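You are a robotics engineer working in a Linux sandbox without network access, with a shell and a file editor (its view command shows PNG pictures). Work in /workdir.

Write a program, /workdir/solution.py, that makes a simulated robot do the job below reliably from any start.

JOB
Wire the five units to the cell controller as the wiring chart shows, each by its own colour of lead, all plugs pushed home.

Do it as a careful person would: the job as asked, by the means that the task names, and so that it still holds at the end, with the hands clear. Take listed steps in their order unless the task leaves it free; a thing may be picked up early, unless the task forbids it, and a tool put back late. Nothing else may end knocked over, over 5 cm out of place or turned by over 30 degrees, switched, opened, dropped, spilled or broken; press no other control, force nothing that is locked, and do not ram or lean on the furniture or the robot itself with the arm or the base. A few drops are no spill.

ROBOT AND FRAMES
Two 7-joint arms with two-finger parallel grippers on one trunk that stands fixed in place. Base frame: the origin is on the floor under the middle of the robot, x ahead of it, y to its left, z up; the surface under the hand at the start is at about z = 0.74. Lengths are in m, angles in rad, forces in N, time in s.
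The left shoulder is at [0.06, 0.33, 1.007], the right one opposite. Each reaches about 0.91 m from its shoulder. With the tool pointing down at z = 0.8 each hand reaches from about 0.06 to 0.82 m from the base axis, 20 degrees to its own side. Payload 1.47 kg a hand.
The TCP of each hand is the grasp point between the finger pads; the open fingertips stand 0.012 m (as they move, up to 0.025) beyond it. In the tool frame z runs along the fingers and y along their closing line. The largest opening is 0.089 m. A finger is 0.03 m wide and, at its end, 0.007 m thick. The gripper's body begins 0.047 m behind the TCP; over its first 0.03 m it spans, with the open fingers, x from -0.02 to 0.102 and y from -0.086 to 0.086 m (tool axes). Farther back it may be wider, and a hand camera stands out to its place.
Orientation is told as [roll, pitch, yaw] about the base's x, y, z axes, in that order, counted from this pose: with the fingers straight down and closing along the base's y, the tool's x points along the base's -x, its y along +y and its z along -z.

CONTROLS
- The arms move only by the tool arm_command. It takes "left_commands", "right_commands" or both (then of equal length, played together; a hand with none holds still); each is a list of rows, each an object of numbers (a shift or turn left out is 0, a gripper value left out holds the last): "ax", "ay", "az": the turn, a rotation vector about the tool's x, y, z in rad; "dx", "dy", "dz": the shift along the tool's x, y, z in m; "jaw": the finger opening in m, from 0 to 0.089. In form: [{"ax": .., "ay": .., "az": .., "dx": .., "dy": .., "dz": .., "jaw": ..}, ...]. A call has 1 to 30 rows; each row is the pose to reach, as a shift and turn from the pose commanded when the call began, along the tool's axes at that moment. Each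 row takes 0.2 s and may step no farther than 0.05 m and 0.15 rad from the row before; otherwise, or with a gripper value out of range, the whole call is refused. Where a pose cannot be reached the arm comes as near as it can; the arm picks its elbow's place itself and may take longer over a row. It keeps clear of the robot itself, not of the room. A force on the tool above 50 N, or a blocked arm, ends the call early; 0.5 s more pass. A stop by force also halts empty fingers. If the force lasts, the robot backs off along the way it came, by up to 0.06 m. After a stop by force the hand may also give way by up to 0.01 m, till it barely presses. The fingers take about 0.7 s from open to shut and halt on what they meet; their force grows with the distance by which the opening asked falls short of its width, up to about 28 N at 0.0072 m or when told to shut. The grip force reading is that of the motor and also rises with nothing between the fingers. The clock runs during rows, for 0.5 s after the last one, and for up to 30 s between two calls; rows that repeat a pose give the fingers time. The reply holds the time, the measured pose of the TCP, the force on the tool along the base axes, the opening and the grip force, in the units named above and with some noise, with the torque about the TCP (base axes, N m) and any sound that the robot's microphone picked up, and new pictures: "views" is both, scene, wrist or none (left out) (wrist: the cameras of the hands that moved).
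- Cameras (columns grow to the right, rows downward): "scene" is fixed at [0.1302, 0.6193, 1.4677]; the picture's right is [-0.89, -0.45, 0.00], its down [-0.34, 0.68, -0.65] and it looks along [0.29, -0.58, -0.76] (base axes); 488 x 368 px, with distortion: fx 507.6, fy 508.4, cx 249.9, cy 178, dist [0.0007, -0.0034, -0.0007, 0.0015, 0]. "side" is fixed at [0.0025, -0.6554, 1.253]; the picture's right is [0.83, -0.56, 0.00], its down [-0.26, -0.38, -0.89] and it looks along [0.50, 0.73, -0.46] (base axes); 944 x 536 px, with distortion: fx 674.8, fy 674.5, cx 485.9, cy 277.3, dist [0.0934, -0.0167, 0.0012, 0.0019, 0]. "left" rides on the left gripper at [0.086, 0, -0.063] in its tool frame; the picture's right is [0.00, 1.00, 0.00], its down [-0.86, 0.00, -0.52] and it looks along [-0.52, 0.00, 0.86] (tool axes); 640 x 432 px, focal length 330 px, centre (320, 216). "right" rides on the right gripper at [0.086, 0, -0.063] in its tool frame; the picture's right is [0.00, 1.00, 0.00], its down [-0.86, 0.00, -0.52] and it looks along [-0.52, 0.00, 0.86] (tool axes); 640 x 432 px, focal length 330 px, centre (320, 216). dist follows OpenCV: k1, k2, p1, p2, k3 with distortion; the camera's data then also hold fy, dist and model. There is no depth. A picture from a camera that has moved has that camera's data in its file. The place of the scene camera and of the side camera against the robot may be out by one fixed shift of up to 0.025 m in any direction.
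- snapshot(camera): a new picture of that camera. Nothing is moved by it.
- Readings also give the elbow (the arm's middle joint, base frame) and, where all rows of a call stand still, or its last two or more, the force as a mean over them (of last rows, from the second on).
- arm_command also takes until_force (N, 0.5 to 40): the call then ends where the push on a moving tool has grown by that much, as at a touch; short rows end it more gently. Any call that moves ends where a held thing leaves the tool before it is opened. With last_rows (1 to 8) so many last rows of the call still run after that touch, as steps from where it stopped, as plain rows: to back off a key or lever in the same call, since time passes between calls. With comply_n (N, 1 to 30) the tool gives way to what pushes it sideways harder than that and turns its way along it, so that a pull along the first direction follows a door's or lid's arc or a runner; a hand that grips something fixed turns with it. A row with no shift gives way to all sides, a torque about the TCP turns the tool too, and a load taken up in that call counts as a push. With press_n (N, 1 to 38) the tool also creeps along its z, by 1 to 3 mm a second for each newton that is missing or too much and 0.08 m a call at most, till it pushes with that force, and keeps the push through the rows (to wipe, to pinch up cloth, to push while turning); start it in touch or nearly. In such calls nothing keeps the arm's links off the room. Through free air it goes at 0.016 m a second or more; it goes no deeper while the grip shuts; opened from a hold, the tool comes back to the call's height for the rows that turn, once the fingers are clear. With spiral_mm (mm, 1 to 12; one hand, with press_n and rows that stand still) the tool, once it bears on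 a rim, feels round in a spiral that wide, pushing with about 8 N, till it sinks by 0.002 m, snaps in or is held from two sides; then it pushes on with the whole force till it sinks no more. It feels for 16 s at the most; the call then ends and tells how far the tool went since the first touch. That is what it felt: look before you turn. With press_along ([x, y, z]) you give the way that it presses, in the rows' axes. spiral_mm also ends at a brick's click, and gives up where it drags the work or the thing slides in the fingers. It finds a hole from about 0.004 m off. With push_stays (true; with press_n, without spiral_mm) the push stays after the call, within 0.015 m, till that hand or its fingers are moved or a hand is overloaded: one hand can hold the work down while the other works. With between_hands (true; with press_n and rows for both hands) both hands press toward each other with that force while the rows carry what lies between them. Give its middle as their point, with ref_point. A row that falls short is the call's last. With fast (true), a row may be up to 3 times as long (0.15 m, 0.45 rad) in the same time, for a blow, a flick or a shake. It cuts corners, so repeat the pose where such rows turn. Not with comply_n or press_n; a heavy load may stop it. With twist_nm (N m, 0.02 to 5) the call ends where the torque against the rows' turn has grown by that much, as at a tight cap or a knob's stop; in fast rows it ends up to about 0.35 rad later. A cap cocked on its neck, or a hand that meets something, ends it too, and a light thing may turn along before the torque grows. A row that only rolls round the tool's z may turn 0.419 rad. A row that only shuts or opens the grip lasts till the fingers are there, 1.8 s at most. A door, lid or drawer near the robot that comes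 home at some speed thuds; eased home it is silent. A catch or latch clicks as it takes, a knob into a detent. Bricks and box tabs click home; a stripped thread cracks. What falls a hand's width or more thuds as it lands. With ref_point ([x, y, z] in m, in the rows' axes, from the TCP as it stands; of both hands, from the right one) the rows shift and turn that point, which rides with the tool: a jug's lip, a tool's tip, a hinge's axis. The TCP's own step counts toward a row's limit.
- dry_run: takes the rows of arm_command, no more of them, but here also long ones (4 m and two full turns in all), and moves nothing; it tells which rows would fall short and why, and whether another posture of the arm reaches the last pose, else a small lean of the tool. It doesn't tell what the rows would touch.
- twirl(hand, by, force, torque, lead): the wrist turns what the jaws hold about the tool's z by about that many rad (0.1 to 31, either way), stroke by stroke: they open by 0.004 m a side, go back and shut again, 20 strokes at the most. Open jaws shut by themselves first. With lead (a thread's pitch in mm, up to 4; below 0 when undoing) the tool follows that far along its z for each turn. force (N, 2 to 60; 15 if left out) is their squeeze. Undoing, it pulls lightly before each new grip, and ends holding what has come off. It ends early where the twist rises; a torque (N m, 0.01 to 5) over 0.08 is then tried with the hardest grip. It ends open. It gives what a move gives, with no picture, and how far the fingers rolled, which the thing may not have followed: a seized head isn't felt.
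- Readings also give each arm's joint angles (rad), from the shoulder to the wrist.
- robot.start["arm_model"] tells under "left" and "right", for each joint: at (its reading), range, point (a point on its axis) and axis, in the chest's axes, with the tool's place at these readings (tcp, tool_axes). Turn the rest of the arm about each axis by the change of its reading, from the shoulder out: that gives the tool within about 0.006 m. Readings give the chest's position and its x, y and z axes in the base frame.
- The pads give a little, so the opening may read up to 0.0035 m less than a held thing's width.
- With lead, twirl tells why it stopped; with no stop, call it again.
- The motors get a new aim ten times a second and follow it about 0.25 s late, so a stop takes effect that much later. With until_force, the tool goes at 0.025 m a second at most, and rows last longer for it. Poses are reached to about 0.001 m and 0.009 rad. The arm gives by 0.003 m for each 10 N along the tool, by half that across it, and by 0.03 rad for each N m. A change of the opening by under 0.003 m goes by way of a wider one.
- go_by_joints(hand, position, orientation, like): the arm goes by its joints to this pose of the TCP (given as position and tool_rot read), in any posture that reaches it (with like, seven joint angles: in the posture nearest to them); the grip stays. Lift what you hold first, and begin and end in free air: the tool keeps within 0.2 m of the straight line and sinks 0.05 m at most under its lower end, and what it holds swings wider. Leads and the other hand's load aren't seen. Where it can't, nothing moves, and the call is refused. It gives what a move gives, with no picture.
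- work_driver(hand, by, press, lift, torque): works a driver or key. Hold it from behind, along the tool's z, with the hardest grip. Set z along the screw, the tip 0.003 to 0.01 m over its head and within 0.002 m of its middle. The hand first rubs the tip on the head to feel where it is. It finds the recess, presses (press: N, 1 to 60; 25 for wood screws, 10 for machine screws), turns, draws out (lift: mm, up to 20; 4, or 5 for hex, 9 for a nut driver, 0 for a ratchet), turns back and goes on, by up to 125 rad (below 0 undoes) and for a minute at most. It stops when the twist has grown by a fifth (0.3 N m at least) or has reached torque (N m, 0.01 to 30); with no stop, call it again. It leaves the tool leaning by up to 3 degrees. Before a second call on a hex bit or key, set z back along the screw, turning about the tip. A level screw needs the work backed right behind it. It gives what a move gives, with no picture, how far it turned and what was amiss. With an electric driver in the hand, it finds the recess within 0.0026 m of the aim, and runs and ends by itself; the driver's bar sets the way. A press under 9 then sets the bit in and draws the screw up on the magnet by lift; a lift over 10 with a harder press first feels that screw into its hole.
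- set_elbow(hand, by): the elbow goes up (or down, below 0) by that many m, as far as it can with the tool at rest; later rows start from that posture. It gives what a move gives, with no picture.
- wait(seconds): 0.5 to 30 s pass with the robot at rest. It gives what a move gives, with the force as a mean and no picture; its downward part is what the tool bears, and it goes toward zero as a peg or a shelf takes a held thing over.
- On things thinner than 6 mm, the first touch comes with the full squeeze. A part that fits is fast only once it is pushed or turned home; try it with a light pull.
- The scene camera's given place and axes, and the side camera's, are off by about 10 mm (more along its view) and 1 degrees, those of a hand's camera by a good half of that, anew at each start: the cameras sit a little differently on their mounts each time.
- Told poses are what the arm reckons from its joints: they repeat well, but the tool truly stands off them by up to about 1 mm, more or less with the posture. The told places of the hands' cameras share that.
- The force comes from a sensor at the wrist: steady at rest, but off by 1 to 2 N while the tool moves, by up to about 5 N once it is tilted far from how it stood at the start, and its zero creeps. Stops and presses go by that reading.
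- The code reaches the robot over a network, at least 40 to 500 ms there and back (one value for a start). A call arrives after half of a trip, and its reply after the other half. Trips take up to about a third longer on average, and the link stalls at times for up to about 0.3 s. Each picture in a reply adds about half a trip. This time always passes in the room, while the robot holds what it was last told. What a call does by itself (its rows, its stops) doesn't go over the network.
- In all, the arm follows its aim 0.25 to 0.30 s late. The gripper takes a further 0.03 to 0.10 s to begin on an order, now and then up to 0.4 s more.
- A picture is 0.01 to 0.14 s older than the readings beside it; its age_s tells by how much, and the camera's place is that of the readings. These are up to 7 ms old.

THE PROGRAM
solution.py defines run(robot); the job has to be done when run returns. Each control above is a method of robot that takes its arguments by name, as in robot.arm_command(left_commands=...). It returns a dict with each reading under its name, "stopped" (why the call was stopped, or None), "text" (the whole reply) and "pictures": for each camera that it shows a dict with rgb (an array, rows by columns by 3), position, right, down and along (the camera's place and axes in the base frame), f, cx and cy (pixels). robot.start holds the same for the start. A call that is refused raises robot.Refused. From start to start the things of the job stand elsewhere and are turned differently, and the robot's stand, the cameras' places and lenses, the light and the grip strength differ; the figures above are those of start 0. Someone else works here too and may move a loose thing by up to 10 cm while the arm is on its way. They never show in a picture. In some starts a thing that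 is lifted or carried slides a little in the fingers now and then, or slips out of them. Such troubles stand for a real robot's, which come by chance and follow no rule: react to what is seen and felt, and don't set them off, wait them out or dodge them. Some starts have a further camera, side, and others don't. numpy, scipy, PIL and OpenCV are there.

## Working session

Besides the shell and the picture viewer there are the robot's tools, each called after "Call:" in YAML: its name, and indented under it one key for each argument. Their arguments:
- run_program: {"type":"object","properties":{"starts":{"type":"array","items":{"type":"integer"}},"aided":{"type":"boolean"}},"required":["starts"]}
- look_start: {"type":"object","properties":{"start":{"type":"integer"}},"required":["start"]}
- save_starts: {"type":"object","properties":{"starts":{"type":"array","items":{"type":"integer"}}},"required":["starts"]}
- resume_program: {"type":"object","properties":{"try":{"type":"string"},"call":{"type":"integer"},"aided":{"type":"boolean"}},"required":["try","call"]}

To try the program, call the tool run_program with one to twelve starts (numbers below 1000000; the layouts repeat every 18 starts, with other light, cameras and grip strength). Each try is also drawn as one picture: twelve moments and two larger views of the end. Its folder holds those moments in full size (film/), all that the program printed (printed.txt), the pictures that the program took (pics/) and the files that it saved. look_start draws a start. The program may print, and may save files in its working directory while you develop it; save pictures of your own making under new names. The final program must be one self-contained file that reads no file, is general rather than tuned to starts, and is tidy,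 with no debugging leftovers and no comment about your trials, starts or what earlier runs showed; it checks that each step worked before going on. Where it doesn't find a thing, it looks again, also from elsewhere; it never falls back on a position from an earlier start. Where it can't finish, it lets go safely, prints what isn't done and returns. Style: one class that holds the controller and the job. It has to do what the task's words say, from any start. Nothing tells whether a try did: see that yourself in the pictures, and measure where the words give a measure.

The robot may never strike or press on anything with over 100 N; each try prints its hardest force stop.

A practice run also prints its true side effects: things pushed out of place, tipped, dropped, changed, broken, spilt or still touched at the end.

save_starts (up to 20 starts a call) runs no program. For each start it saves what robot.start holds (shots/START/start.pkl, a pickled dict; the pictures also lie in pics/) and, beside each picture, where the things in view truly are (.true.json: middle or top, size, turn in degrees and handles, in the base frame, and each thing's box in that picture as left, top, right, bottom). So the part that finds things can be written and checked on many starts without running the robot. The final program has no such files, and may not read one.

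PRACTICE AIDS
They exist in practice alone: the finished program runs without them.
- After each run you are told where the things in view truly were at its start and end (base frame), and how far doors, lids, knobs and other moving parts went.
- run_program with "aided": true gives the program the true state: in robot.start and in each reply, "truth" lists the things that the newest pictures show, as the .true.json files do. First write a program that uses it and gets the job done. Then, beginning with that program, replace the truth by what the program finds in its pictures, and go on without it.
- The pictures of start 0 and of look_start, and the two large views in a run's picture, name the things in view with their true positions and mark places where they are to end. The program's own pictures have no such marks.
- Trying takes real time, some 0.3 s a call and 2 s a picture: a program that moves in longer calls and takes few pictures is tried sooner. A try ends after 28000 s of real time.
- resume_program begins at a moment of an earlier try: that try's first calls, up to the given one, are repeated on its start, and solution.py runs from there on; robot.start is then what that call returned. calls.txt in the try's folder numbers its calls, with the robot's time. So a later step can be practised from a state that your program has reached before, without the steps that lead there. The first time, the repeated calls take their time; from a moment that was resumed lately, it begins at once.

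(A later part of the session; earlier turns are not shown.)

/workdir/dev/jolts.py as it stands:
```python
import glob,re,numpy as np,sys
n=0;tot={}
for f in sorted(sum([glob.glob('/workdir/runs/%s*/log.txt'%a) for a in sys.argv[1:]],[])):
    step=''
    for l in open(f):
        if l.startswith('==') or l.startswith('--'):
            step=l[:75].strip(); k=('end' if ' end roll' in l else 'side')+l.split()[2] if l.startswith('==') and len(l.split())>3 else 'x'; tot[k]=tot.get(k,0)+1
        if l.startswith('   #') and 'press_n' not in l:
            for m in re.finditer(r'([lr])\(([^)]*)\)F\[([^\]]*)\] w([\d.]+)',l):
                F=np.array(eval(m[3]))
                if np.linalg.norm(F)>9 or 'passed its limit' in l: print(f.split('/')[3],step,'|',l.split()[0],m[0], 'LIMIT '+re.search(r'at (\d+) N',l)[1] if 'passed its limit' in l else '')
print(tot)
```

```bash
cd /workdir && cat src/2_motion.py src/exp3.py src/devbase.py sm.sh; ls runs | tail -30
```

```text
class Wiring:
    """The controller of both arms, and the job."""

    def __init__(self, robot):
        self.robot = robot
        self.state = robot.start
        self.aim = {hand: np.zeros(6) for hand in HANDS}        # the poses that are commanded
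        self.aim.update({hand: self.pose(hand) for hand in HANDS})
        self.mount = {hand: np.zeros(6) for hand in HANDS}      # how far each camera is off its told place
        self.face = self.middle = None                          # x and y of the middle of the boxes' front
        self.edge, self.ends = -np.inf, (-np.inf, np.inf)       # x of the table's near edge, y of its ends
        self.sockets = []
        self.leads = []
        self.crossings = set()                                  # colours of an upper and a lower lead
        self.held = {}                                          # the grasp of each hand that holds a plug
        self.misses = []                                        # places and openings of grasps that failed
        self.in_work = None                                     # the lead of the latest step

    # ------------------------------------------------------------------ moving

    def pose(self, hand):
        """The measured pose of a hand."""
        pose = np.r_[self.state[hand + "_position"], self.state[hand + "_tool_rot"]]
        pose[:3] += TIP * tool_axes(pose)[:, 2]
        pose[5] += 2 * np.pi * round((self.aim[hand][5] - pose[5]) / (2 * np.pi))
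        return pose

    def rows(self, hand, path, jaw=None):
        """Poses as rows, which count from the pose that is commanded now."""
        start = tool_axes(self.aim[hand])
        rows = []
        for pose in path:
            axes = tool_axes(pose)
            shift = start.T @ (pose[:3] - self.aim[hand][:3] - TIP * (axes - start)[:, 2])
            values = np.r_[shift, Rotation.from_matrix(start.T @ axes).as_rotvec()]
            rows.append(dict(zip(("dx", "dy", "dz", "ax", "ay", "az"), values.tolist())))
            if jaw is not None:
                rows[-1]["jaw"] = jaw
        return rows

    def move(self, goals, jaw=None, touch=None, step=0.04, rest=0):
        """Move hands straight to their goals, stopping at a touch of that force. True if they arrive."""
        ways = {hand: np.asarray(goal, float) - self.aim[hand] for hand, goal in goals.items()}
        count = int(max(max(np.linalg.norm(way[:3]) / step, np.abs(way[3:]).sum() / 0.14)
                        for way in ways.values())) + 1
        shares = np.minimum(np.arange(1, count + rest + 1) / count, 1)[:, None]
        paths = {hand: self.aim[hand] + shares * way for hand, way in ways.items()}
        options = {"until_force": touch} if touch else {}
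        for first in range(0, len(shares), 21):
            parts = {hand: path[first:first + 21] for hand, path in paths.items()}
            rows = {hand + "_commands": self.rows(hand, part, jaw) for hand, part in parts.items()}
            self.state = self.robot.arm_command(**rows, **options)
            arrived = not self.state["stopped"]
            for hand, part in parts.items():
                miss = self.pose(hand) - part[-1]
                off = max(np.linalg.norm(miss[:3]) / 0.003, np.abs(miss[3:]).max() / 0.02)
                self.aim[hand] = self.pose(hand) if self.state["stopped"] or off > 1 else part[-1]
                arrived &= off < 3
            if not arrived:
                return False
        return True

    def settle(self, hand, goal, **options):
        """Move a hand in free air, then take out what its pose is still off by."""
        arrived = self.move({hand: goal}, rest=1, **options)
        miss = self.pose(hand) - goal
        if arrived and (np.abs(miss[:3]).max() > 0.0007 or np.abs(miss[3:]).max() > 0.01):
            self.aim[hand] = self.pose(hand)
            arrived = self.move({hand: goal}, rest=1)
        return arrived

    def feel(self, goals, force, step=0.02):
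        """Move gently, going on after a stop while that gains ground and the load stays low. True on arrival."""
        idle = np.array([self.state[hand + "_force"] for hand in goals])
        for _ in range(5):
            before = np.array([self.pose(hand) for hand in goals])
            if self.move(goals, touch=force, step=step):
                return True
            gained = np.abs([self.pose(hand) for hand in goals] - before)[:, :3].max()
            load = np.linalg.norm([self.state[hand + "_force"] for hand in goals] - idle, axis=1).max()
            if gained < 0.003 or load > force or not all(map(self.holds, self.held)):
                break
        return False

    def holds(self, hand):
        """Whether a shut hand has a plug's body between its fingers."""
        return self.state[hand + "_gripper_width"] > 0.011

    def grip(self, hand, jaw):
        """Set a hand's jaws, and tell their opening."""
        self.move({hand: self.aim[hand]}, jaw=jaw, rest=1)
        return self.state[hand + "_gripper_width"]

    def swing(self, hand, goal):
        """Bring a raised hand to a pose, elbow out. It will have that posture again when it comes back there."""
        like = POSTURE + np.r_[np.zeros(6), HANDS[hand] * goal[5]]
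        try:
            self.state = self.robot.go_by_joints(hand=hand, position=backed(goal, TIP)[:3].tolist(),
                                                 orientation=goal[3:].tolist(), like=like.tolist())
        except self.robot.Refused:
            self.move({hand: goal})
        else:
            self.aim[hand] = goal
            self.aim[hand] = self.pose(hand)

    # ----------------------------------------------------------------- cameras

    def view(self, hand):
        """A new picture from a hand's camera."""
        picture = self.robot.snapshot(camera=hand)["pictures"][hand]
        rgb = np.ascontiguousarray(picture["rgb"])
        view = Record(hand=hand, rgb=rgb, grey=cv2.cvtColor(rgb, cv2.COLOR_RGB2GRAY).astype(np.float32),
                      f=picture["f"], centre=np.array([picture["cx"], picture["cy"]]) - 0.5,
                      told_at=np.array(picture["position"]), pose=self.pose(hand),
                      told_axes=np.array([picture[name] for name in ("right", "down", "along")]).T)
        return self.mounted(view, self.mount[hand])

    @staticmethod
    def mounted(view, mount):
        """Place a view by how its camera sits on its mount."""
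        view.at = view.told_at + view.told_axes @ mount[:3]
        view.axes = view.told_axes @ Rotation.from_rotvec(mount[3:]).as_matrix()
        return view

    def views_from(self, stations, origin=(0.0, 0.0), hands=tuple(HANDS)):
        """Pictures from poses given for the left hand, counted from an origin; the right mirrors them."""
        views = []
        for station in stations:
            goals = {hand: shifted(np.array(station) * [1, HANDS[hand], 1, HANDS[hand], 1, HANDS[hand]], *origin)
                     for hand in hands}
            if not self.move(goals, jaw=OPEN, rest=1):
                for hand, goal in goals.items():
                    self.move({hand: goal}, rest=1)
            views += [self.view(hand) for hand in hands]
        return views

class Dev(DevBase):
    def fmt(s,c,at,h,t): return '%s(%.0f,%.0f,%.0f h%.0f p%.0f)'%(c[0],(s.face-at[0])*1000,(at[1]-s.middle)*1000,(at[2]-TABLE)*1000,(np.degrees(h)+180)%360-180,t)
    def tshow(s,views,c=None):
        L=[]
        for v in views:
            for t in v.truth or []:
                if 'plug' in t['name'] and c in(None,t['name'].split()[0]) and all(q['name']!=t['name'] or np.linalg.norm(np.subtract(q['centre'],t['centre']))>0.008 for q in L): L.append(t)
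        if L: log('  TRUTH',' '.join(s.fmt(t['name'],t['centre'],np.radians(t['yaw']+90),t['tilt']-90) for t in sorted(L,key=lambda t:(t['name'],-t['centre'][1]))))
    def survey(s):
        s.tag='survey'; r=super().survey(); log('  SOCKETS',len(s.sockets),s.face,s.middle,len(r)); return r
    def read_chart(s,v):
        s.tag='chart'; super().read_chart(v); log('  CHART',[(l.colour,[[k is q for q in s.sockets].index(True) for k in l.sockets.values()]) for l in s.leads])
    def look(s,*a):
        s.tag='look'; V=super().look(*a); s.tshow(V)
        log('  FOUND',' '.join(s.fmt(p.colour,p.at,p.heading,np.degrees(p.pitch))+'%.2f'%p.match for l in sorted(s.leads,key=lambda l:l.colour) for p in sorted(l.loose,key=lambda p:-p.at[1])),'filled',''.join(str(int(k.filled)) for k in s.sockets),'over',[a[0]+b[0] for a,b in sorted(s.crossings)],'views',len(V))
        log('  SEATS',' '.join('-' if not k.filled else 'None' if not k.plug else '%.1f'%((seat(k)[0]-k.plug.at[0])*1000) for k in s.sockets))
        return V
    def next_step(s):
        st=super().next_step()
        if st and st.func.__name__=='push_again': log('== t%.0f'%s.robot.t,'push',st.args[0].colour,st.args[1])
        elif st:
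            a=st.args
            log('== t%.0f'%s.robot.t,st.func.__name__,a[0].colour,' '.join('%s %s roll %.0f lean %.2f cost %.2f %s'%(h,'end' if g.jaw>0.03 else 'side',np.degrees(g.pose[3]),g.lean,g.cost,s.fmt(g.plug.colour,g.plug.at,g.plug.heading,0)) for h,g in a[1].items()),'to %s %.2f'%(s.fmt('>',a[2].at,a[2].angles[2],0),a[2].cost) if len(a)>2 else '')
        else: log('== t%.0f end'%s.robot.t)
        return st
    def second_look(s,h,g):
        s.tag='above'; p=g.pose.copy(); r=super().second_look(h,g)
        log('  SECOND',h,r and ((g.pose-p)[:3]*1000).round(1).tolist() or None); return r
    def take(s,h,g):
        r=super().take(h,g); log('  TAKE',h,r,s.state[h+'_gripper_width'],g.offset); return r
    def put_back(s,*a):
        log('  PUTBACK'); return super().put_back(*a)
    def feel(s,g,f,**o):
        r=super().feel(g,f,**o)
        if not r and s.held and not o: log('  BLOCKED',list(g),f,[s.holds(h) for h in g])
        return r
    def push_in(s,h,k,sp):
        if False:
            s.tag='pre'; v=s.view(h); s.tshow([v],s.held[h].plug.colour); log('  socket',((k.at-[s.face,s.middle,TABLE])*1000).round(1))
        r=super().push_in(h,k,sp); log('  INSERT',h,r); return r
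def run(robot):
    d = Dev(robot)
    try: d.run()
    except Exception:
        import traceback; log(traceback.format_exc()); print('CRASH')
    finally: d.save()


# ======================= DEV =======================
import pickle, time as _time
_LOG = open('log.txt', 'w')
def log(*a):
    print(*[np.round(x, 4).tolist() if isinstance(x, np.ndarray) else (round(x, 4) if isinstance(x, float) else x) for x in a], file=_LOG, flush=True)
class Spy:
    def __init__(s, robot):
        s._r = robot; s.start = robot.start; s.Refused = robot.Refused; s.truth = {}; s.n = 0; s.t = 0; s.last_truth=None
    def __getattr__(s, name):
        f = getattr(s._r, name)
        def call(**kw):
            s.n += 1
            try: r = f(**kw)
            except s.Refused as e:
                log('   #%d' % s.n, name, 'REFUSED', str(e)[:200]); raise
            if r.get('truth'): s.last_truth = r['truth']
            if name == 'snapshot': return r
            if name == 'dry_run':
                log('   #%d dry' % s.n, r['text'][:230].replace('\n', ' ')); return r
            s.t = r['t']
            hs = [h for h in HANDS if h + '_commands' in kw or kw.get('hand') == h] or list(HANDS)
            o = {k: v for k, v in kw.items() if not k.endswith('_commands') and k not in ('like', 'position', 'orientation')}
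            ex = {k: v for k, v in r.items() if not k.startswith(('left', 'right', 'chest', 'stops so')) and k not in ('t', 'text', 'stopped', 'truth', 'pictures')}
            def tip(h):
                p = np.r_[r[h + '_position'], r[h + '_tool_rot']]; p[:3] += TIP * tool_axes(p)[:, 2]
                return '%s(%.4f %.4f %.4f|%.2f %.2f %.2f)F%s w%.4f J%s' % (h[0], *p, r[h + '_force'], r[h + '_gripper_width'], ','.join('%.1f' % a for a in r[h + '_joint angles']))
            log('   #%d t%.1f' % (s.n, r['t']), ' '.join(tip(h) for h in hs), o or '', (r['stopped'] or '')[:100], ex or '')
            return r
        return call
class DevBase(Wiring):
    def __init__(s, robot):
        s.shots = []; s.tag = ''
        super().__init__(Spy(robot))
    def view(s, hand):
        v = super().view(hand)
        v.truth = s.robot.last_truth; v.n = s.robot.n
        ok, png = cv2.imencode('.png', v.rgb)
        s.shots.append(dict(tag=s.tag, n=v.n, hand=hand, png=png, f=v.f, centre=v.centre, told_at=v.told_at, told_axes=v.told_axes, pose=v.pose, truth=v.truth, jaw=s.state[hand + '_gripper_width']))
        return v
    def save(s):
        pickle.dump(dict(shots=s.shots, mount=s.mount, sockets=[(k.at, k.flat) for k in s.sockets]), open('shots.pkl', 'wb'))
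#!/bin/bash
# one-line summaries of the steps of runs
for d in "$@"; do echo -n "$(basename $d): "; grep -v '^   #' $d/log.txt | awk '/^==/{printf "\n  |%s %s %s", $2,substr($3,1,1)=="w"?"WIRE":$3,$4; for(i=5;i<=NF;i++) if($i=="roll") printf " %s%s%s", substr($(i-2),1,1),substr($(i-1),1,1),$(i+1)} /TAKE.*False/{printf " TAKEFAIL-%s(%s)",$2,$4} /SECOND.*None/{printf " GONE-%s",$2} /INSERT/{printf " %s",($3=="True"?"ok":"INSFAIL-"$2)} /Traceback/{printf " CRASH"} /FAULT/{printf " <%s-%s>",$2,substr($3,1,1)} /PUTBACK/{printf " PUTBACK"} /BLOCKED/{printf " BLOCKED"}' | tr -d '\n'; echo; done
023_start7003
023_start7006
023_start7008
023_start7010
023_start7011
023_start7012
023_start7013
023_start7014
023_start7016
023_start7017
023_start7018
023_start7019
024_start7014
024_start7032
024_start7050
024_start7068
025_start7014
026_start8100
026_start8101
026_start8102
026_start8103
026_start8105
026_start8106
026_start8107
026_start8108
026_start8109
026_start8112
026_start8113
026_start8116
027_start8109
```

```bash
cd /workdir && mkdir -p tmp/src_v028 && cp src/*.py tmp/src_v028/ && ./build.sh exp3.py
```

```text
1341 ../solution.py
```

Call:
run_program:
  starts: [9000,9002,9003,9005,9008,9010,9012,9013,9015,9016,9006,9007]
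  aided: true

```text
start 9000: the program ran to its end; ended at 703 s after 383 calls; force stops 0; side effects: none; picture: runs/028_start9000/film.png
truly, at the start (base frame, m): blue lead middle [0.223, 0.045, 0.743]; blue plug middle [0.217, 0.261, 0.747], turned 1.0 degrees; blue plug middle [0.228, -0.171, 0.747], turned -179.0 degrees; yellow lead middle [0.285, -0.031, 0.743]; yellow plug middle [0.286, 0.184, 0.747], turned 0.0 degrees; yellow plug middle [0.284, -0.245, 0.747], turned -180.0 degrees; green lead middle [0.326, 0.099, 0.743]; green plug middle [0.343, 0.313, 0.747], turned -6.0 degrees; green plug middle [0.335, -0.115, 0.747], turned -170.0 degrees; red lead middle [0.367, -0.017, 0.743]; red plug middle [0.356, 0.197, 0.747], turned 3.0 degrees; red plug middle [0.377, -0.232, 0.747], turned -177.0 degrees; white lead middle [0.399, 0.079, 0.743]; white plug middle [0.379, 0.293, 0.747], turned 5.0 degrees; white plug middle [0.419, -0.134, 0.747], turned -175.0 degrees; wiring chart middle [0.715, -0.02, 0.873], turned -91.0 degrees
truly, at the end (base frame, m): blue lead middle [0.333, 0.233, 0.762]; blue plug middle [0.441, 0.32, 0.781], turned -90.0 degrees; blue plug middle [0.441, 0.142, 0.78], turned -90.0 degrees; yellow lead middle [0.334, 0.145, 0.762]; yellow plug middle [0.439, 0.235, 0.781], turned -90.0 degrees; yellow plug middle [0.439, 0.05, 0.781], turned -90.0 degrees; green lead middle [0.338, -0.013, 0.765]; green plug middle [0.439, 0.096, 0.781], turned -90.0 degrees; green plug middle [0.44, -0.125, 0.781], turned -90.0 degrees; red lead middle [0.331, -0.119, 0.76]; red plug middle [0.439, -0.042, 0.78], turned -90.0 degrees; red plug middle [0.44, -0.2, 0.78], turned -90.0 degrees; white lead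 middle [0.351, -0.136, 0.766]; white plug middle [0.439, 0.004, 0.781], turned -90.0 degrees; white plug middle [0.439, -0.275, 0.781], turned -90.0 degrees
All leads are wired as the chart shows.

start 9002: the program ran to its end; ended at 689 s after 365 calls; force stops 0; side effects: none; picture: runs/028_start9002/film.png
truly, at the start (base frame, m): blue lead middle [0.332, -0.019, 0.743]; blue plug middle [0.325, 0.198, 0.747], turned 2.0 degrees; blue plug middle [0.339, -0.235, 0.747], turned -178.0 degrees; yellow lead middle [0.392, -0.04, 0.745]; yellow plug middle [0.432, 0.169, 0.748], turned -20.0 degrees; yellow plug middle [0.384, -0.254, 0.747], turned -180.0 degrees; green lead middle [0.391, 0.088, 0.743]; green plug middle [0.364, 0.3, 0.747], turned 8.0 degrees; green plug middle [0.415, -0.126, 0.747], turned -173.0 degrees; red lead middle [0.472, -0.107, 0.743]; red plug middle [0.445, 0.106, 0.747], turned 7.0 degrees; red plug middle [0.498, -0.32, 0.747], turned -173.0 degrees; white lead middle [0.485, 0.07, 0.743]; white plug middle [0.448, 0.281, 0.747], turned 10.0 degrees; white plug middle [0.522, -0.142, 0.747], turned -170.0 degrees
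truly, at the end (base frame, m): blue lead middle [0.433, 0.183, 0.763]; blue plug middle [0.541, 0.27, 0.781], turned -90.0 degrees; blue plug middle [0.541, 0.092, 0.78], turned -90.0 degrees; yellow lead middle [0.434, 0.096, 0.76]; yellow plug middle [0.54, 0.185, 0.78], turned -90.0 degrees; yellow plug middle [0.54, 0.0, 0.78], turned -90.0 degrees; green lead middle [0.438, -0.063, 0.765]; green plug middle [0.54, 0.046, 0.78], turned -90.0 degrees; green plug middle [0.54, -0.175, 0.78], turned -90.0 degrees; red lead middle [0.432, -0.17, 0.76]; red plug middle [0.539, -0.092, 0.781], turned -90.0 degrees; red plug middle [0.539, -0.25, 0.781], turned -90.0 degrees; white lead middle [0.45, -0.186, 0.769]; white plug middle [0.539, -0.046, 0.781], turned -90.0 degrees; white plug middle [0.539, -0.325, 0.781], turned -91.0 degrees
All leads are wired as the chart shows.

start 9003: the program ran to its end; ended at 589 s after 309 calls; force stops 0; side effects: none; picture: runs/028_start9003/film.png
truly, at the start (base frame, m): blue lead middle [0.306, 0.076, 0.743]; blue plug middle [0.339, 0.291, 0.747], turned -7.0 degrees; blue plug middle [0.286, -0.14, 0.747], turned 177.0 degrees; yellow lead middle [0.377, -0.167, 0.745]; yellow plug middle [0.333, 0.041, 0.747], turned 4.0 degrees; yellow plug middle [0.433, -0.373, 0.747], turned -168.0 degrees; green lead middle [0.372, -0.004, 0.743]; green plug middle [0.386, 0.209, 0.747], turned -5.0 degrees; green plug middle [0.322, -0.209, 0.747], turned 157.0 degrees; red lead middle [0.389, -0.131, 0.745]; red plug middle [0.41, 0.082, 0.747], turned -1.0 degrees; red plug middle [0.342, -0.34, 0.747], turned 167.0 degrees; white lead middle [0.428, -0.047, 0.743]; white plug middle [0.422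, 0.167, 0.747], turned 2.0 degrees; white plug middle [0.434, -0.262, 0.747], turned -178.0 degrees
truly, at the end (base frame, m): blue lead middle [0.383, 0.133, 0.762]; blue plug middle [0.491, 0.22, 0.78], turned -90.0 degrees; blue plug middle [0.491, 0.042, 0.78], turned -90.0 degrees; yellow lead middle [0.384, 0.045, 0.762]; yellow plug middle [0.489, 0.135, 0.781], turned -90.0 degrees; yellow plug middle [0.49, -0.05, 0.78], turned -90.0 degrees; green lead middle [0.387, -0.112, 0.764]; green plug middle [0.49, -0.004, 0.78], turned -90.0 degrees; green plug middle [0.49, -0.224, 0.78], turned -92.0 degrees; red lead middle [0.381, -0.218, 0.761]; red plug middle [0.49, -0.142, 0.78], turned -90.0 degrees; red plug middle [0.49, -0.3, 0.78], turned -90.0 degrees; white lead middle [0.402, -0.236, 0.763]; white plug middle [0.489, -0.096, 0.781], turned -90.0 degrees; white plug middle [0.49, -0.375, 0.781], turned -90.0 degrees
All leads are wired as the chart shows.

start 9005: the program ran to its end; ended at 792 s after 395 calls; force stops 0; side effects: none; picture: runs/028_start9005/film.png
truly, at the start (base frame, m): blue lead middle [0.266, -0.085, 0.743]; blue plug middle [0.254, 0.131, 0.747], turned 2.0 degrees; blue plug middle [0.276, -0.301, 0.747], turned -177.0 degrees; yellow lead middle [0.286, 0.114, 0.743]; yellow plug middle [0.316, 0.326, 0.747], turned -8.0 degrees; yellow plug middle [0.252, -0.099, 0.747], turned 168.0 degrees; green lead middle [0.362, 0.11, 0.745]; green plug middle [0.396, 0.321, 0.747], turned -6.0 degrees; green plug middle [0.296, -0.092, 0.748], turned 154.0 degrees; red lead middle [0.328, 0.027, 0.743]; red plug middle [0.335, 0.239, 0.747], turned -10.0 degrees; red plug middle [0.334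, -0.186, 0.747], turned 175.0 degrees; white lead middle [0.401, -0.064, 0.743]; white plug middle [0.384, 0.15, 0.747], turned 5.0 degrees; white plug middle [0.418, -0.278, 0.747], turned -175.0 degrees; wiring chart middle [0.698, -0.123, 0.873], turned -88.0 degrees
truly, at the end (base frame, m): blue lead middle [0.333, 0.183, 0.762]; blue plug middle [0.441, 0.27, 0.781], turned -90.0 degrees; blue plug middle [0.441, 0.092, 0.781], turned -90.0 degrees; yellow lead middle [0.334, 0.095, 0.762]; yellow plug middle [0.439, 0.185, 0.781], turned -90.0 degrees; yellow plug middle [0.44, 0.0, 0.78], turned -90.0 degrees; green lead middle [0.338, -0.063, 0.764]; green plug middle [0.439, 0.046, 0.781], turned -90.0 degrees; green plug middle [0.44, -0.175, 0.781], turned -90.0 degrees; red lead middle [0.331, -0.168, 0.761]; red plug middle [0.44, -0.092, 0.78], turned -90.0 degrees; red plug middle [0.44, -0.25, 0.78], turned -90.0 degrees; white lead middle [0.352, -0.186, 0.763]; white plug middle [0.439, -0.046, 0.781], turned -90.0 degrees; white plug middle [0.439, -0.325, 0.781], turned -91.0 degrees
All leads are wired as the chart shows.

start 9008: the program ran to its end; ended at 636 s after 337 calls; force stops 0; side effects: none; picture: runs/028_start9008/film.png
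truly, at the start (base frame, m): blue lead middle [0.232, 0.096, 0.743]; blue plug middle [0.248, 0.312, 0.747], turned -4.0 degrees; blue plug middle [0.216, -0.12, 0.747], turned 176.0 degrees; yellow lead middle [0.346, 0.084, 0.745]; yellow plug middle [0.395, 0.294, 0.747], turned -13.0 degrees; yellow plug middle [0.283, -0.12, 0.747], turned 159.0 degrees; green lead middle [0.313, -0.01, 0.743]; green plug middle [0.32, 0.202, 0.747], turned -8.0 degrees; green plug middle [0.302, -0.222, 0.747], turned 169.0 degrees; red lead middle [0.425, -0.148, 0.743]; red plug middle [0.439, 0.066, 0.747], turned -4.0 degrees; red plug middle [0.41, -0.362, 0.747], turned 176.0 degrees; white lead middle [0.391, -0.033, 0.743]; white plug middle [0.389, 0.182, 0.747], turned 1.0 degrees; white plug middle [0.393, -0.248, 0.747], turned -179.0 degrees; wiring chart middle [0.706, 0.026, 0.873], turned -87.0 degrees
truly, at the end (base frame, m): blue lead middle [0.332, 0.182, 0.763]; blue plug middle [0.441, 0.27, 0.781], turned -89.0 degrees; blue plug middle [0.441, 0.092, 0.78], turned -90.0 degrees; yellow lead middle [0.334, 0.096, 0.761]; yellow plug middle [0.439, 0.185, 0.781], turned -90.0 degrees; yellow plug middle [0.439, 0.0, 0.781], turned -90.0 degrees; green lead middle [0.338, -0.062, 0.766]; green plug middle [0.439, 0.046, 0.78], turned -90.0 degrees; green plug middle [0.44, -0.175, 0.781], turned -90.0 degrees; red lead middle [0.337, -0.168, 0.76]; red plug middle [0.44, -0.092, 0.78], turned -91.0 degrees; red plug middle [0.44, -0.25, 0.78], turned -90.0 degrees; white lead middle [0.35, -0.186, 0.764]; white plug middle [0.439, -0.046, 0.78], turned -89.0 degrees; white plug middle [0.44, -0.324, 0.78], turned -91.0 degrees
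All leads are wired as the chart shows.

start 9010: the program ran to its end; ended at 894 s after 438 calls; force stops 0; side effects: none; picture: runs/028_start9010/film.png
truly, at the start (base frame, m): blue lead middle [0.372, 0.113, 0.743]; blue plug middle [0.392, 0.329, 0.747], turned -5.0 degrees; blue plug middle [0.352, -0.103, 0.747], turned 175.0 degrees; yellow lead middle [0.41, -0.129, 0.743]; yellow plug middle [0.366, 0.082, 0.747], turned 12.0 degrees; yellow plug middle [0.453, -0.339, 0.747], turned -168.0 degrees; green lead middle [0.506, 0.116, 0.744]; green plug middle [0.495, 0.331, 0.747], turned 3.0 degrees; green plug middle [0.514, -0.098, 0.75], turned -179.0 degrees; red lead middle [0.534, 0.01, 0.743]; red plug middle [0.532, 0.226, 0.747], turned 0.0 degrees; red plug middle [0.535, -0.205, 0.747], turned 179.0 degrees; white lead middle [0.499, -0.07, 0.743]; white plug middle [0.478, 0.144, 0.747], turned 5.0 degrees; white plug middle [0.519, -0.284, 0.747], turned -175.0 degrees
truly, at the end (base frame, m): blue lead middle [0.433, 0.183, 0.762]; blue plug middle [0.541, 0.27, 0.78], turned -90.0 degrees; blue plug middle [0.541, 0.092, 0.78], turned -90.0 degrees; yellow lead middle [0.434, 0.095, 0.761]; yellow plug middle [0.539, 0.185, 0.781], turned -90.0 degrees; yellow plug middle [0.54, 0.0, 0.78], turned -90.0 degrees; green lead middle [0.438, -0.063, 0.762]; green plug middle [0.54, 0.046, 0.78], turned -90.0 degrees; green plug middle [0.54, -0.175, 0.78], turned -90.0 degrees; red lead middle [0.432, -0.164, 0.76]; red plug middle [0.54, -0.092, 0.78], turned -90.0 degrees; red plug middle [0.539, -0.25, 0.781], turned -90.0 degrees; white lead middle [0.451, -0.186, 0.768]; white plug middle [0.54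, -0.046, 0.78], turned -90.0 degrees; white plug middle [0.54, -0.325, 0.781], turned -90.0 degrees
All leads are wired as the chart shows.

start 9012: the program ran to its end; ended at 923 s after 464 calls; force stops 1, the hardest at 50 N; side effects: none; picture: runs/028_start9012/film.png
truly, at the start (base frame, m): blue lead middle [0.212, 0.087, 0.743]; blue plug middle [0.214, 0.303, 0.747], turned -1.0 degrees; blue plug middle [0.21, -0.13, 0.747], turned 179.0 degrees; yellow lead middle [0.405, 0.081, 0.743]; yellow plug middle [0.371, 0.293, 0.747], turned 13.0 degrees; yellow plug middle [0.44, -0.131, 0.747], turned -169.0 degrees; green lead middle [0.358, -0.004, 0.747]; green plug middle [0.44, 0.194, 0.747], turned -23.0 degrees; green plug middle [0.312, -0.211, 0.747], turned 177.0 degrees; red lead middle [0.351, -0.102, 0.743]; red plug middle [0.365, 0.11, 0.747], turned -9.0 degrees; red plug middle [0.345, -0.316, 0.747], turned 176.0 degrees; white lead middle [0.391, -0.012, 0.744]; white plug middle [0.409, 0.2, 0.748], turned -17.0 degrees; white plug middle [0.395, -0.226, 0.747], turned 177.0 degrees; wiring chart middle [0.694, 0.028, 0.873], turned -93.0 degrees
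truly, at the end (base frame, m): blue lead middle [0.333, 0.183, 0.762]; blue plug middle [0.441, 0.27, 0.781], turned -90.0 degrees; blue plug middle [0.441, 0.092, 0.78], turned -90.0 degrees; yellow lead middle [0.334, 0.096, 0.761]; yellow plug middle [0.44, 0.185, 0.78], turned -90.0 degrees; yellow plug middle [0.439, 0.0, 0.781], turned -90.0 degrees; green lead middle [0.339, -0.062, 0.761]; green plug middle [0.44, 0.046, 0.78], turned -90.0 degrees; green plug middle [0.439, -0.175, 0.781], turned -90.0 degrees; red lead middle [0.332, -0.184, 0.762]; red plug middle [0.439, -0.092, 0.781], turned -91.0 degrees; red plug middle [0.439, -0.25, 0.781], turned -90.0 degrees; white lead middle [0.354, -0.19, 0.76]; white plug middle [0.439, -0.046, 0.78], turned -89.0 degrees; white plug middle [0.439, -0.325, 0.779], turned -91.0 degrees
All leads are wired as the chart shows.

start 9013: the program ran to its end; ended at 709 s after 416 calls; force stops 0; side effects: none; picture: runs/028_start9013/film.png
truly, at the start (base frame, m): blue lead middle [0.224, 0.092, 0.743]; blue plug middle [0.221, 0.308, 0.747], turned 1.0 degrees; blue plug middle [0.226, -0.125, 0.747], turned -179.0 degrees; yellow lead middle [0.269, 0.017, 0.743]; yellow plug middle [0.26, 0.231, 0.747], turned 3.0 degrees; yellow plug middle [0.279, -0.198, 0.747], turned -177.0 degrees; green lead middle [0.33, 0.139, 0.743]; green plug middle [0.332, 0.354, 0.747], turned 0.0 degrees; green plug middle [0.328, -0.075, 0.747], turned 180.0 degrees; red lead middle [0.425, -0.016, 0.743]; red plug middle [0.43, 0.199, 0.747], turned -2.0 degrees; red plug middle [0.411, -0.23, 0.747], turned 177.0 degrees; white lead middle [0.407, 0.131, 0.743]; white plug middle [0.403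, 0.346, 0.747], turned 2.0 degrees; white plug middle [0.412, -0.083, 0.747], turned -176.0 degrees; wiring chart middle [0.721, 0.182, 0.873], turned -82.0 degrees
truly, at the end (base frame, m): blue lead middle [0.333, 0.283, 0.762]; blue plug middle [0.441, 0.37, 0.781], turned -90.0 degrees; blue plug middle [0.441, 0.192, 0.78], turned -90.0 degrees; yellow lead middle [0.334, 0.195, 0.762]; yellow plug middle [0.439, 0.285, 0.781], turned -90.0 degrees; yellow plug middle [0.44, 0.1, 0.78], turned -90.0 degrees; green lead middle [0.338, 0.037, 0.765]; green plug middle [0.439, 0.146, 0.781], turned -90.0 degrees; green plug middle [0.439, -0.075, 0.781], turned -90.0 degrees; red lead middle [0.336, -0.052, 0.76]; red plug middle [0.439, 0.008, 0.78], turned -91.0 degrees; red plug middle [0.44, -0.15, 0.78], turned -91.0 degrees; white lead middle [0.351, -0.087, 0.766]; white plug middle [0.439, 0.054, 0.781], turned -90.0 degrees; white plug middle [0.439, -0.225, 0.781], turned -90.0 degrees
All leads are wired as the chart shows.

start 9015: the program ran to its end; ended at 767 s after 413 calls; force stops 0; side effects: none; picture: runs/028_start9015/film.png
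truly, at the start (base frame, m): blue lead middle [0.236, 0.075, 0.743]; blue plug middle [0.24, 0.291, 0.747], turned -1.0 degrees; blue plug middle [0.231, -0.141, 0.747], turned 179.0 degrees; yellow lead middle [0.29, 0.036, 0.743]; yellow plug middle [0.296, 0.251, 0.747], turned -1.0 degrees; yellow plug middle [0.286, -0.179, 0.747], turned 178.0 degrees; green lead middle [0.325, 0.203, 0.743]; green plug middle [0.331, 0.417, 0.747], turned -3.0 degrees; green plug middle [0.342, -0.011, 0.747], turned -170.0 degrees; red lead middle [0.425, 0.181, 0.743]; red plug middle [0.435, 0.396, 0.747], turned -3.0 degrees; red plug middle [0.414, -0.033, 0.747], turned 177.0 degrees; white lead middle [0.374, 0.016, 0.743]; white plug middle [0.407, 0.228, 0.747], turned -9.0 degrees; white plug middle [0.341, -0.196, 0.747], turned 171.0 degrees
truly, at the end (base frame, m): blue lead middle [0.333, 0.283, 0.762]; blue plug middle [0.441, 0.37, 0.781], turned -90.0 degrees; blue plug middle [0.441, 0.192, 0.781], turned -90.0 degrees; yellow lead middle [0.334, 0.195, 0.761]; yellow plug middle [0.439, 0.285, 0.781], turned -90.0 degrees; yellow plug middle [0.439, 0.1, 0.781], turned -90.0 degrees; green lead middle [0.34, 0.039, 0.762]; green plug middle [0.44, 0.146, 0.78], turned -90.0 degrees; green plug middle [0.439, -0.075, 0.781], turned -89.0 degrees; red lead middle [0.332, -0.073, 0.761]; red plug middle [0.439, 0.009, 0.781], turned -91.0 degrees; red plug middle [0.439, -0.15, 0.781], turned -89.0 degrees; white lead middle [0.354, -0.088, 0.76]; white plug middle [0.439, 0.054, 0.781], turned -90.0 degrees; white plug middle [0.439, -0.225, 0.781], turned -90.0 degrees
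All leads are wired as the chart shows.

start 9016: the program ran to its end; ended at 769 s after 387 calls; force stops 0; side effects: none; picture: runs/028_start9016/film.png
truly, at the start (base frame, m): blue lead middle [0.217, 0.026, 0.743]; blue plug middle [0.216, 0.243, 0.747], turned 0.0 degrees; blue plug middle [0.218, -0.19, 0.747], turned -180.0 degrees; yellow lead middle [0.28, -0.088, 0.745]; yellow plug middle [0.238, 0.121, 0.747], turned 15.0 degrees; yellow plug middle [0.27, -0.297, 0.747], turned 163.0 degrees; green lead middle [0.283, 0.02, 0.743]; green plug middle [0.307, 0.233, 0.747], turned -6.0 degrees; green plug middle [0.251, -0.191, 0.747], turned 173.0 degrees; red lead middle [0.364, -0.133, 0.743]; red plug middle [0.367, 0.082, 0.747], turned -1.0 degrees; red plug middle [0.361, -0.348, 0.747], turned 179.0 degrees; white lead middle [0.4, -0.063, 0.743]; white plug middle [0.386, 0.151, 0.747], turned 4.0 degrees; white plug middle [0.414, -0.278, 0.747], turned -176.0 degrees; wiring chart middle [0.714, -0.01, 0.873], turned -77.0 degrees
truly, at the end (base frame, m): blue lead middle [0.333, 0.183, 0.763]; blue plug middle [0.441, 0.27, 0.781], turned -90.0 degrees; blue plug middle [0.441, 0.092, 0.781], turned -90.0 degrees; yellow lead middle [0.334, 0.095, 0.762]; yellow plug middle [0.439, 0.185, 0.781], turned -90.0 degrees; yellow plug middle [0.44, 0.0, 0.78], turned -90.0 degrees; green lead middle [0.338, -0.063, 0.764]; green plug middle [0.439, 0.046, 0.781], turned -90.0 degrees; green plug middle [0.44, -0.175, 0.78], turned -90.0 degrees; red lead middle [0.331, -0.168, 0.761]; red plug middle [0.44, -0.092, 0.78], turned -90.0 degrees; red plug middle [0.44, -0.25, 0.781], turned -90.0 degrees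; white lead middle [0.351, -0.186, 0.764]; white plug middle [0.439, -0.046, 0.78], turned -90.0 degrees; white plug middle [0.44, -0.325, 0.781], turned -90.0 degrees
All leads are wired as the chart shows.

start 9006: the program ran to its end; ended at 675 s after 364 calls; force stops 0; side effects: none; picture: runs/028_start9006/film.png
truly, at the start (base frame, m): blue lead middle [0.229, 0.077, 0.743]; blue plug middle [0.229, 0.294, 0.747], turned 0.0 degrees; blue plug middle [0.228, -0.139, 0.747], turned 180.0 degrees; yellow lead middle [0.261, -0.057, 0.743]; yellow plug middle [0.297, 0.154, 0.747], turned -10.0 degrees; yellow plug middle [0.225, -0.269, 0.747], turned 170.0 degrees; green lead middle [0.398, 0.082, 0.743]; green plug middle [0.37, 0.292, 0.747], turned -2.0 degrees; green plug middle [0.424, -0.128, 0.747], turned 177.0 degrees; red lead middle [0.382, -0.001, 0.744]; red plug middle [0.436, 0.207, 0.747], turned -13.0 degrees; red plug middle [0.34, -0.211, 0.747], turned 173.0 degrees; white lead middle [0.395, -0.011, 0.745]; white plug middle [0.398, 0.203, 0.747], turned -1.0 degrees; white plug middle [0.398, -0.225, 0.747], turned -180.0 degrees; wiring chart middle [0.706, -0.065, 0.873], turned -100.0 degrees
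truly, at the end (base frame, m): blue lead middle [0.333, 0.183, 0.762]; blue plug middle [0.441, 0.27, 0.781], turned -90.0 degrees; blue plug middle [0.441, 0.092, 0.78], turned -90.0 degrees; yellow lead middle [0.334, 0.095, 0.762]; yellow plug middle [0.439, 0.185, 0.781], turned -90.0 degrees; yellow plug middle [0.439, 0.0, 0.781], turned -90.0 degrees; green lead middle [0.338, -0.063, 0.764]; green plug middle [0.439, 0.046, 0.781], turned -90.0 degrees; green plug middle [0.44, -0.175, 0.781], turned -90.0 degrees; red lead middle [0.331, -0.168, 0.761]; red plug middle [0.44, -0.092, 0.78], turned -90.0 degrees; red plug middle [0.44, -0.25, 0.78], turned -90.0 degrees; white lead middle [0.352, -0.186, 0.763]; white plug middle [0.439, -0.046, 0.781], turned -90.0 degrees; white plug middle [0.44, -0.325, 0.781], turned -90.0 degrees
All leads are wired as the chart shows.

start 9007: the program ran to its end; ended at 736 s after 362 calls; force stops 0; side effects: none; picture: runs/028_start9007/film.png
truly, at the start (base frame, m): blue lead middle [0.209, -0.017, 0.743]; blue plug middle [0.209, 0.2, 0.747], turned 0.0 degrees; blue plug middle [0.208, -0.233, 0.747], turned 180.0 degrees; yellow lead middle [0.252, -0.038, 0.743]; yellow plug middle [0.263, 0.177, 0.747], turned -3.0 degrees; yellow plug middle [0.241, -0.252, 0.747], turned 177.0 degrees; green lead middle [0.312, 0.063, 0.743]; green plug middle [0.319, 0.277, 0.747], turned -2.0 degrees; green plug middle [0.305, -0.152, 0.747], turned 178.0 degrees; red lead middle [0.34, -0.134, 0.743]; red plug middle [0.356, 0.08, 0.747], turned -4.0 degrees; red plug middle [0.325, -0.348, 0.747], turned 176.0 degrees; white lead middle [0.4, 0.059, 0.743]; white plug middle [0.389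, 0.273, 0.747], turned 3.0 degrees; white plug middle [0.411, -0.156, 0.747], turned -177.0 degrees
truly, at the end (base frame, m): blue lead middle [0.333, 0.133, 0.762]; blue plug middle [0.441, 0.22, 0.78], turned -90.0 degrees; blue plug middle [0.441, 0.042, 0.78], turned -90.0 degrees; yellow lead middle [0.334, 0.045, 0.762]; yellow plug middle [0.439, 0.135, 0.781], turned -90.0 degrees; yellow plug middle [0.439, -0.05, 0.781], turned -90.0 degrees; green lead middle [0.338, -0.113, 0.764]; green plug middle [0.439, -0.004, 0.781], turned -91.0 degrees; green plug middle [0.44, -0.225, 0.78], turned -90.0 degrees; red lead middle [0.331, -0.217, 0.761]; red plug middle [0.439, -0.142, 0.781], turned -90.0 degrees; red plug middle [0.44, -0.3, 0.781], turned -90.0 degrees; white lead middle [0.352, -0.237, 0.761]; white plug middle [0.439, -0.096, 0.779], turned -89.0 degrees; white plug middle [0.439, -0.375, 0.781], turned -90.0 degrees
All leads are wired as the chart shows.
```

```bash
cd /workdir && ./sm.sh runs/028_* && python3 dev/jolts.py 028
```

```text
028_start9000:   |t46 shift yellow rs0  |t89 WIRE red ls0 rs0 ok ok  |t182 shift white re0  |t219 WIRE white ls0 rs0 ok ok  |t307 shift green ls0  |t352 WIRE green ls0 rs0 ok ok  |t435 shift yellow ls0  |t484 WIRE yellow ls0 rs0 ok ok  |t570 shift blue rs0  |t607 WIRE blue ls5 rs0 ok ok  |t702 end 
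028_start9002:   |t47 shift yellow rs0  |t98 WIRE red ls0 rs9 ok ok  |t184 shift white ls0  |t230 WIRE white ls0 rs0 ok ok  |t333 shift yellow ls0  |t385 WIRE yellow ls0 rs0 ok ok  |t472 shift green ls0  |t514 WIRE green ls0 rs0 ok ok  |t599 WIRE blue ls0 rs0 ok ok  |t688 end 
028_start9003:   |t47 WIRE white ls0 rs0 ok ok  |t131 WIRE red ls0 rs0 ok ok  |t217 shift yellow ls0  |t277 shift yellow rs0  |t318 WIRE green ls0 rs0 ok ok  |t408 WIRE yellow ls0 rs0 ok ok  |t500 WIRE blue ls0 rs0 ok ok  |t589 end 
028_start9005:   |t51 shift white re0  |t97 WIRE white ls0 rs0 ok ok  |t191 shift green ls0  |t240 shift green ls0  |t288 shift red ls0  |t336 WIRE red ls0 rs0 ok ok  |t441 WIRE green ls0 rs0 ok ok  |t538 WIRE yellow ls0 rs0 ok ok  |t630 shift blue rs0  |t680 WIRE blue ls0 rs0 ok ok  |t791 end 
028_start9006:   |t50 WIRE white ls-5 rs5 ok ok  |t138 shift red le-0  |t178 shift red ls0  |t225 WIRE red ls0 rs0 ok ok  |t322 shift green ls0  |t370 WIRE green ls0 rs5 ok ok  |t463 WIRE yellow ls0 rs-9 ok ok  |t545 shift blue rs0  |t586 WIRE blue ls5 rs0 ok ok  |t674 end 
028_start9007:   |t55 shift white re0  |t101 WIRE white ls0 rs0 ok ok  |t200 shift red ls0  |t253 WIRE red ls0 rs0 ok ok  |t359 shift green ls0  |t404 WIRE green ls0 rs0 ok ok  |t503 WIRE yellow ls0 rs-5 ok ok  |t594 shift blue ls5  |t640 WIRE blue ls0 rs0 ok ok  |t735 end 
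028_start9008:   |t50 WIRE white ls0 rs5 ok ok  |t135 shift yellow rs0  |t184 shift red le-0  |t227 WIRE red ls0 rs16 ok ok  |t321 shift green ls0  |t369 WIRE green ls0 rs0 ok ok  |t463 WIRE yellow ls0 rs0 ok ok  |t541 WIRE blue ls5 rs0 ok ok  |t635 end 
028_start9010:   |t55 shift yellow rs0  |t107 shift red re0  |t153 shift red le-0  |t198 WIRE red ls0 rs0 ok ok  |t298 shift white ls0  |t356 shift white ls0  |t404 WIRE white ls0 rs0 ok ok  |t519 shift green ls0  |t564 WIRE green ls0 rs19 ok ok  |t659 shift yellow rs0  |t702 WIRE yellow ls0 rs0 ok ok  |t804 WIRE blue ls0 rs0 ok ok  |t892 end 
028_start9012:   |t58 shift green rs0  |t113 shift green le-0  |t159 WIRE green ls-5 rs0 ok ok  |t249 shift white rs5  |t302 shift white le-0  |t350 shift white rs0  |t394 WIRE white ls0 rs0 ok ok  |t485 shift red rs0  |t535 shift yellow ls0  |t591 WIRE yellow ls0 rs0 ok ok  |t687 WIRE red ls0 rs0 ok ok  |t783 shift blue le-0  |t829 WIRE blue ls0 rs0 ok ok  |t922 end 
028_start9013:   |t42 shift yellow rs0  |t81 shift red le-0  |t122 WIRE red ls0 rs16 ok ok  |t201 shift white re0  |t238 WIRE white ls-9 rs0 ok ok  |t321 shift green ls0  |t360 shift green ls0  |t398 WIRE green ls0 rs0 ok ok  |t487 WIRE yellow ls0 rs0 ok ok  |t577 shift blue rs0  |t617 WIRE blue ls0 rs0 ok ok  |t708 end 
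028_start9015:   |t56 shift yellow rs0  |t101 shift red le-0  |t143 shift red re0  |t184 WIRE red ls-5 rs5 ok ok  |t288 shift white rs0  |t331 WIRE white ls-5 rs0 ok ok  |t413 shift green ls0  |t454 WIRE green ls0 rs0 ok ok  |t546 shift yellow ls0  |t595 WIRE yellow ls0 rs0 ok ok  |t675 WIRE blue ls5 rs0 ok ok  |t766 end 
028_start9016:   |t50 shift white re0  |t96 WIRE white ls0 rs0 ok ok  |t184 shift yellow le-0  |t246 WIRE red ls0 rs0 ok ok  |t345 shift yellow rs0  |t389 shift green ls0  |t434 WIRE green ls0 rs0 ok ok  |t530 WIRE yellow ls0 rs0 ok ok  |t628 shift blue rs0  |t670 WIRE blue ls5 rs0 ok ok  |t768 end 
028_start9012 == t783 shift blue left end roll -0 lean 0.35 cost 0.52 b(243,330,7 h89 p0) | #403 l(0.2152 0.3014 0.7538|0.00 0.35 -0.01)F[0.1, 0.2, -0.2] w0.0300 LIMIT 50
{'sideshift': 43, 'sidewire': 60, 'endshift': 16, 'x': 12}
```

```bash
cd /workdir && awk '/== t783/,/== t829/' runs/028_start9012/log.txt | cut -c1-330; cat dev/jolts.py
```

```text
== t783 shift blue left end roll -0 lean 0.35 cost 0.52 b(243,330,7 h89 p0) to >(175,310,7 h-10 p0) 0.23
   #394 t790.6 r(0.3550 -0.5280 0.9496|-0.00 0.01 -0.80)F[0.1, 0.3, -0.2] w0.0888 J0.8,-1.0,-1.0,2.3,-0.8,1.5,-2.2   
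   #395 t792.2 l(0.2796 0.2812 0.9604|-0.00 -0.00 -0.17)F[0.1, 0.1, 0.2] w0.0888 J1.0,-1.1,-0.5,2.7,-0.5,1.5,-2.5 {'hand': 'left'}  
   #396 t793.9 l(0.2435 0.3027 0.8796|0.00 0.35 -0.01)F[0.0, 0.4, 0.0] w0.0396 J1.0,-0.9,-0.8,2.7,-0.4,1.5,-2.5   
   #397 t795.4 l(0.2438 0.3025 0.8334|0.00 0.35 -0.01)F[0.1, 0.3, -0.1] w0.0396 J1.0,-0.8,-0.9,2.8,-0.5,1.3,-2.5   
  SECOND left [0.8, -0.3, 0.0]
   #399 t797.4 l(0.2173 0.3027 0.7916|0.00 0.35 -0.01)F[-0.1, 0.1, 0.0] w0.0396 J1.0,-0.8,-1.0,2.9,-0.6,1.2,-2.5   
   #400 t799.4 l(0.2171 0.3030 0.7680|0.00 0.35 -0.01)F[0.1, 0.1, -0.1] w0.0396 J1.0,-0.7,-1.1,3.0,-0.6,1.1,-2.5 {'until_force': 6}  
   #401 t800.9 l(0.2165 0.3020 0.7670|0.00 0.35 -0.01)F[0.1, 0.1, -0.1] w0.0396 J1.0,-0.7,-1.1,3.0,-0.6,1.1,-2.5   
   #402 t802.5 l(0.2153 0.3016 0.7529|0.00 0.35 -0.01)F[0.0, 0.1, 0.0] w0.0396 J1.1,-0.6,-1.1,3.0,-0.6,1.0,-2.5 {'until_force': 3.5}  
   #403 t803.8 l(0.2152 0.3014 0.7538|0.00 0.35 -0.01)F[0.1, 0.2, -0.2] w0.0300 J1.0,-0.6,-1.1,3.0,-0.6,1.0,-2.5  stopped in row 1 (left hand): the force on the tool passed its limit at 50 N (the readings are from  {'stopped in row 1 (left hand)': 'the force on the tool passed its limit at 50 N (the readings are from after the s
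  TAKE left True 0.03 [0.0, 0.0, 0.0053]
   #404 t806.3 l(0.2227 0.3027 0.7735|0.00 0.35 -0.01)F[0.2, 0.2, -0.2] w0.0300 J1.0,-0.7,-1.1,2.9,-0.6,1.1,-2.5 {'until_force': 4}  
   #405 t809.8 l(0.2821 0.2828 0.7714|0.01 0.35 -0.17)F[-0.1, 0.3, 0.2] w0.0300 J1.4,-0.4,-1.3,2.7,-0.5,1.0,-2.7 {'until_force': 3}  
   #406 t811.0 l(0.2819 0.2836 0.7634|0.01 0.35 -0.17)F[0.4, 0.4, -0.2] w0.0300 J1.4,-0.4,-1.3,2.7,-0.5,1.0,-2.7 {'until_force': 4}  
   #407 t812.8 l(0.2822 0.2832 0.7535|0.01 0.35 -0.17)F[0.2, 0.4, 0.4] w0.0300 J1.5,-0.4,-1.4,2.7,-0.5,0.9,-2.7 {'until_force': 2.5} stopped in row 3 (left hand): the force on the tool changed by as much as was asked; the commanded p {'stopped in row 3 (left hand)': "the force on the tool changed by as much as was asked; the com
   #408 t814.2 l(0.2817 0.2820 0.7535|-0.00 0.35 -0.17)F[0.1, 0.2, 0.6] w0.0300 J1.5,-0.4,-1.4,2.7,-0.5,0.9,-2.7 {'until_force': 2.5} stopped in row 1 (left hand): the force on the tool changed by as much as was asked; the commanded p {'stopped in row 1 (left hand)': "the force on the tool changed by as much as was asked; the co
   #409 t815.8 l(0.2817 0.2820 0.7535|-0.00 0.35 -0.17)F[0.0, 0.3, 0.2] w0.0400 J1.5,-0.4,-1.4,2.7,-0.5,0.9,-2.7   
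   #410 t817.1 l(0.3053 0.2785 0.8202|-0.00 0.35 -0.17)F[-0.1, -0.1, -0.3] w0.0400 J1.3,-0.5,-1.1,2.6,-0.4,1.2,-2.7   
   #411 t818.3 l(0.2962 0.2786 0.8802|-0.00 0.35 -0.17)F[0.1, 0.3, -0.3] w0.0400 J1.2,-0.7,-0.9,2.6,-0.4,1.4,-2.7   
   #412 t821.6 l(0.4150 0.1130 0.9500|0.00 0.44 0.10)F[0.1, 0.2, 0.1] w0.0888 J1.5,0.4,-1.2,1.8,0.5,1.7,-2.9 r(0.4162 -0.1678 0.9497|0.00 0.46 -0.10)F[0.4, 0.5, 0.1] w0.0888 J2.2,-0.6,-1.6,1.9,-0.3,1.6,-2.3   
   #415 t825.1 l(0.3143 0.2922 0.9698|0.00 0.25 0.25)F[0.0, 0.0, 0.2] w0.0888 J1.1,-0.8,-0.8,2.4,-0.4,1.6,-2.3 r(0.3154 -0.3484 0.9700|-0.00 0.26 -0.26)F[-0.1, 0.7, 0.0] w0.0888 J1.2,-1.0,-0.9,2.4,-0.5,1.7,-2.3   
   #418 t829.2 l(0.2246 0.1325 0.9302|0.00 -0.10 0.00)F[0.2, 0.2, 0.2] w0.0888 J1.3,-0.9,-0.3,2.8,-0.3,1.2,-1.9 r(0.2262 -0.1876 0.9304|0.00 -0.09 -0.01)F[0.1, 0.3, -0.1] w0.0888 J1.3,-1.1,-0.4,2.8,-0.4,1.4,-1.9   
  TRUTH b(174,314,7 h75 p0) b(246,-109,7 h-87 p0) g(15,74,40 h0 p-1) g(16,-147,41 h0 p-2) r(16,-64,41 h-1 p-1) r(16,-222,41 h0 p-2) w(16,-18,40 h1 p-1) w(16,-297,39 h-1 p4) y(15,213,40 h0 p-1) y(16,28,41 h0 p-2)
  FOUND b(176,313,7 h75 p0)0.90 b(246,-107,7 h-87 p0)0.89 filled 0101111111 over [] views 6
  SEATS - 0.2 - 0.2 0.7 0.4 1.0 0.6 0.7 0.1
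== t829 wire blue left side roll 0 lean 0.00 cost 0.00 b(176,313,7 h75 p0) right side roll 0 lean 0.00 cost 0.00 b(246,-107,7 h-87 p0) 
import glob,re,numpy as np,sys
n=0;tot={}
for f in sorted(sum([glob.glob('/workdir/runs/%s*/log.txt'%a) for a in sys.argv[1:]],[])):
    step=''
    for l in open(f):
        if l.startswith('==') or l.startswith('--'):
            step=l[:75].strip(); k=('end' if ' end roll' in l else 'side')+l.split()[2] if l.startswith('==') and len(l.split())>3 else 'x'; tot[k]=tot.get(k,0)+1
        if l.startswith('   #') and 'press_n' not in l:
            for m in re.finditer(r'([lr])\(([^)]*)\)F\[([^\]]*)\] w([\d.]+)',l):
                F=np.array(eval(m[3]))
                if np.linalg.norm(F)>9 or 'passed its limit' in l: print(f.split('/')[3],step,'|',l.split()[0],m[0], 'LIMIT '+re.search(r'at (\d+) N',l)[1] if 'passed its limit' in l else '')
print(tot)
```

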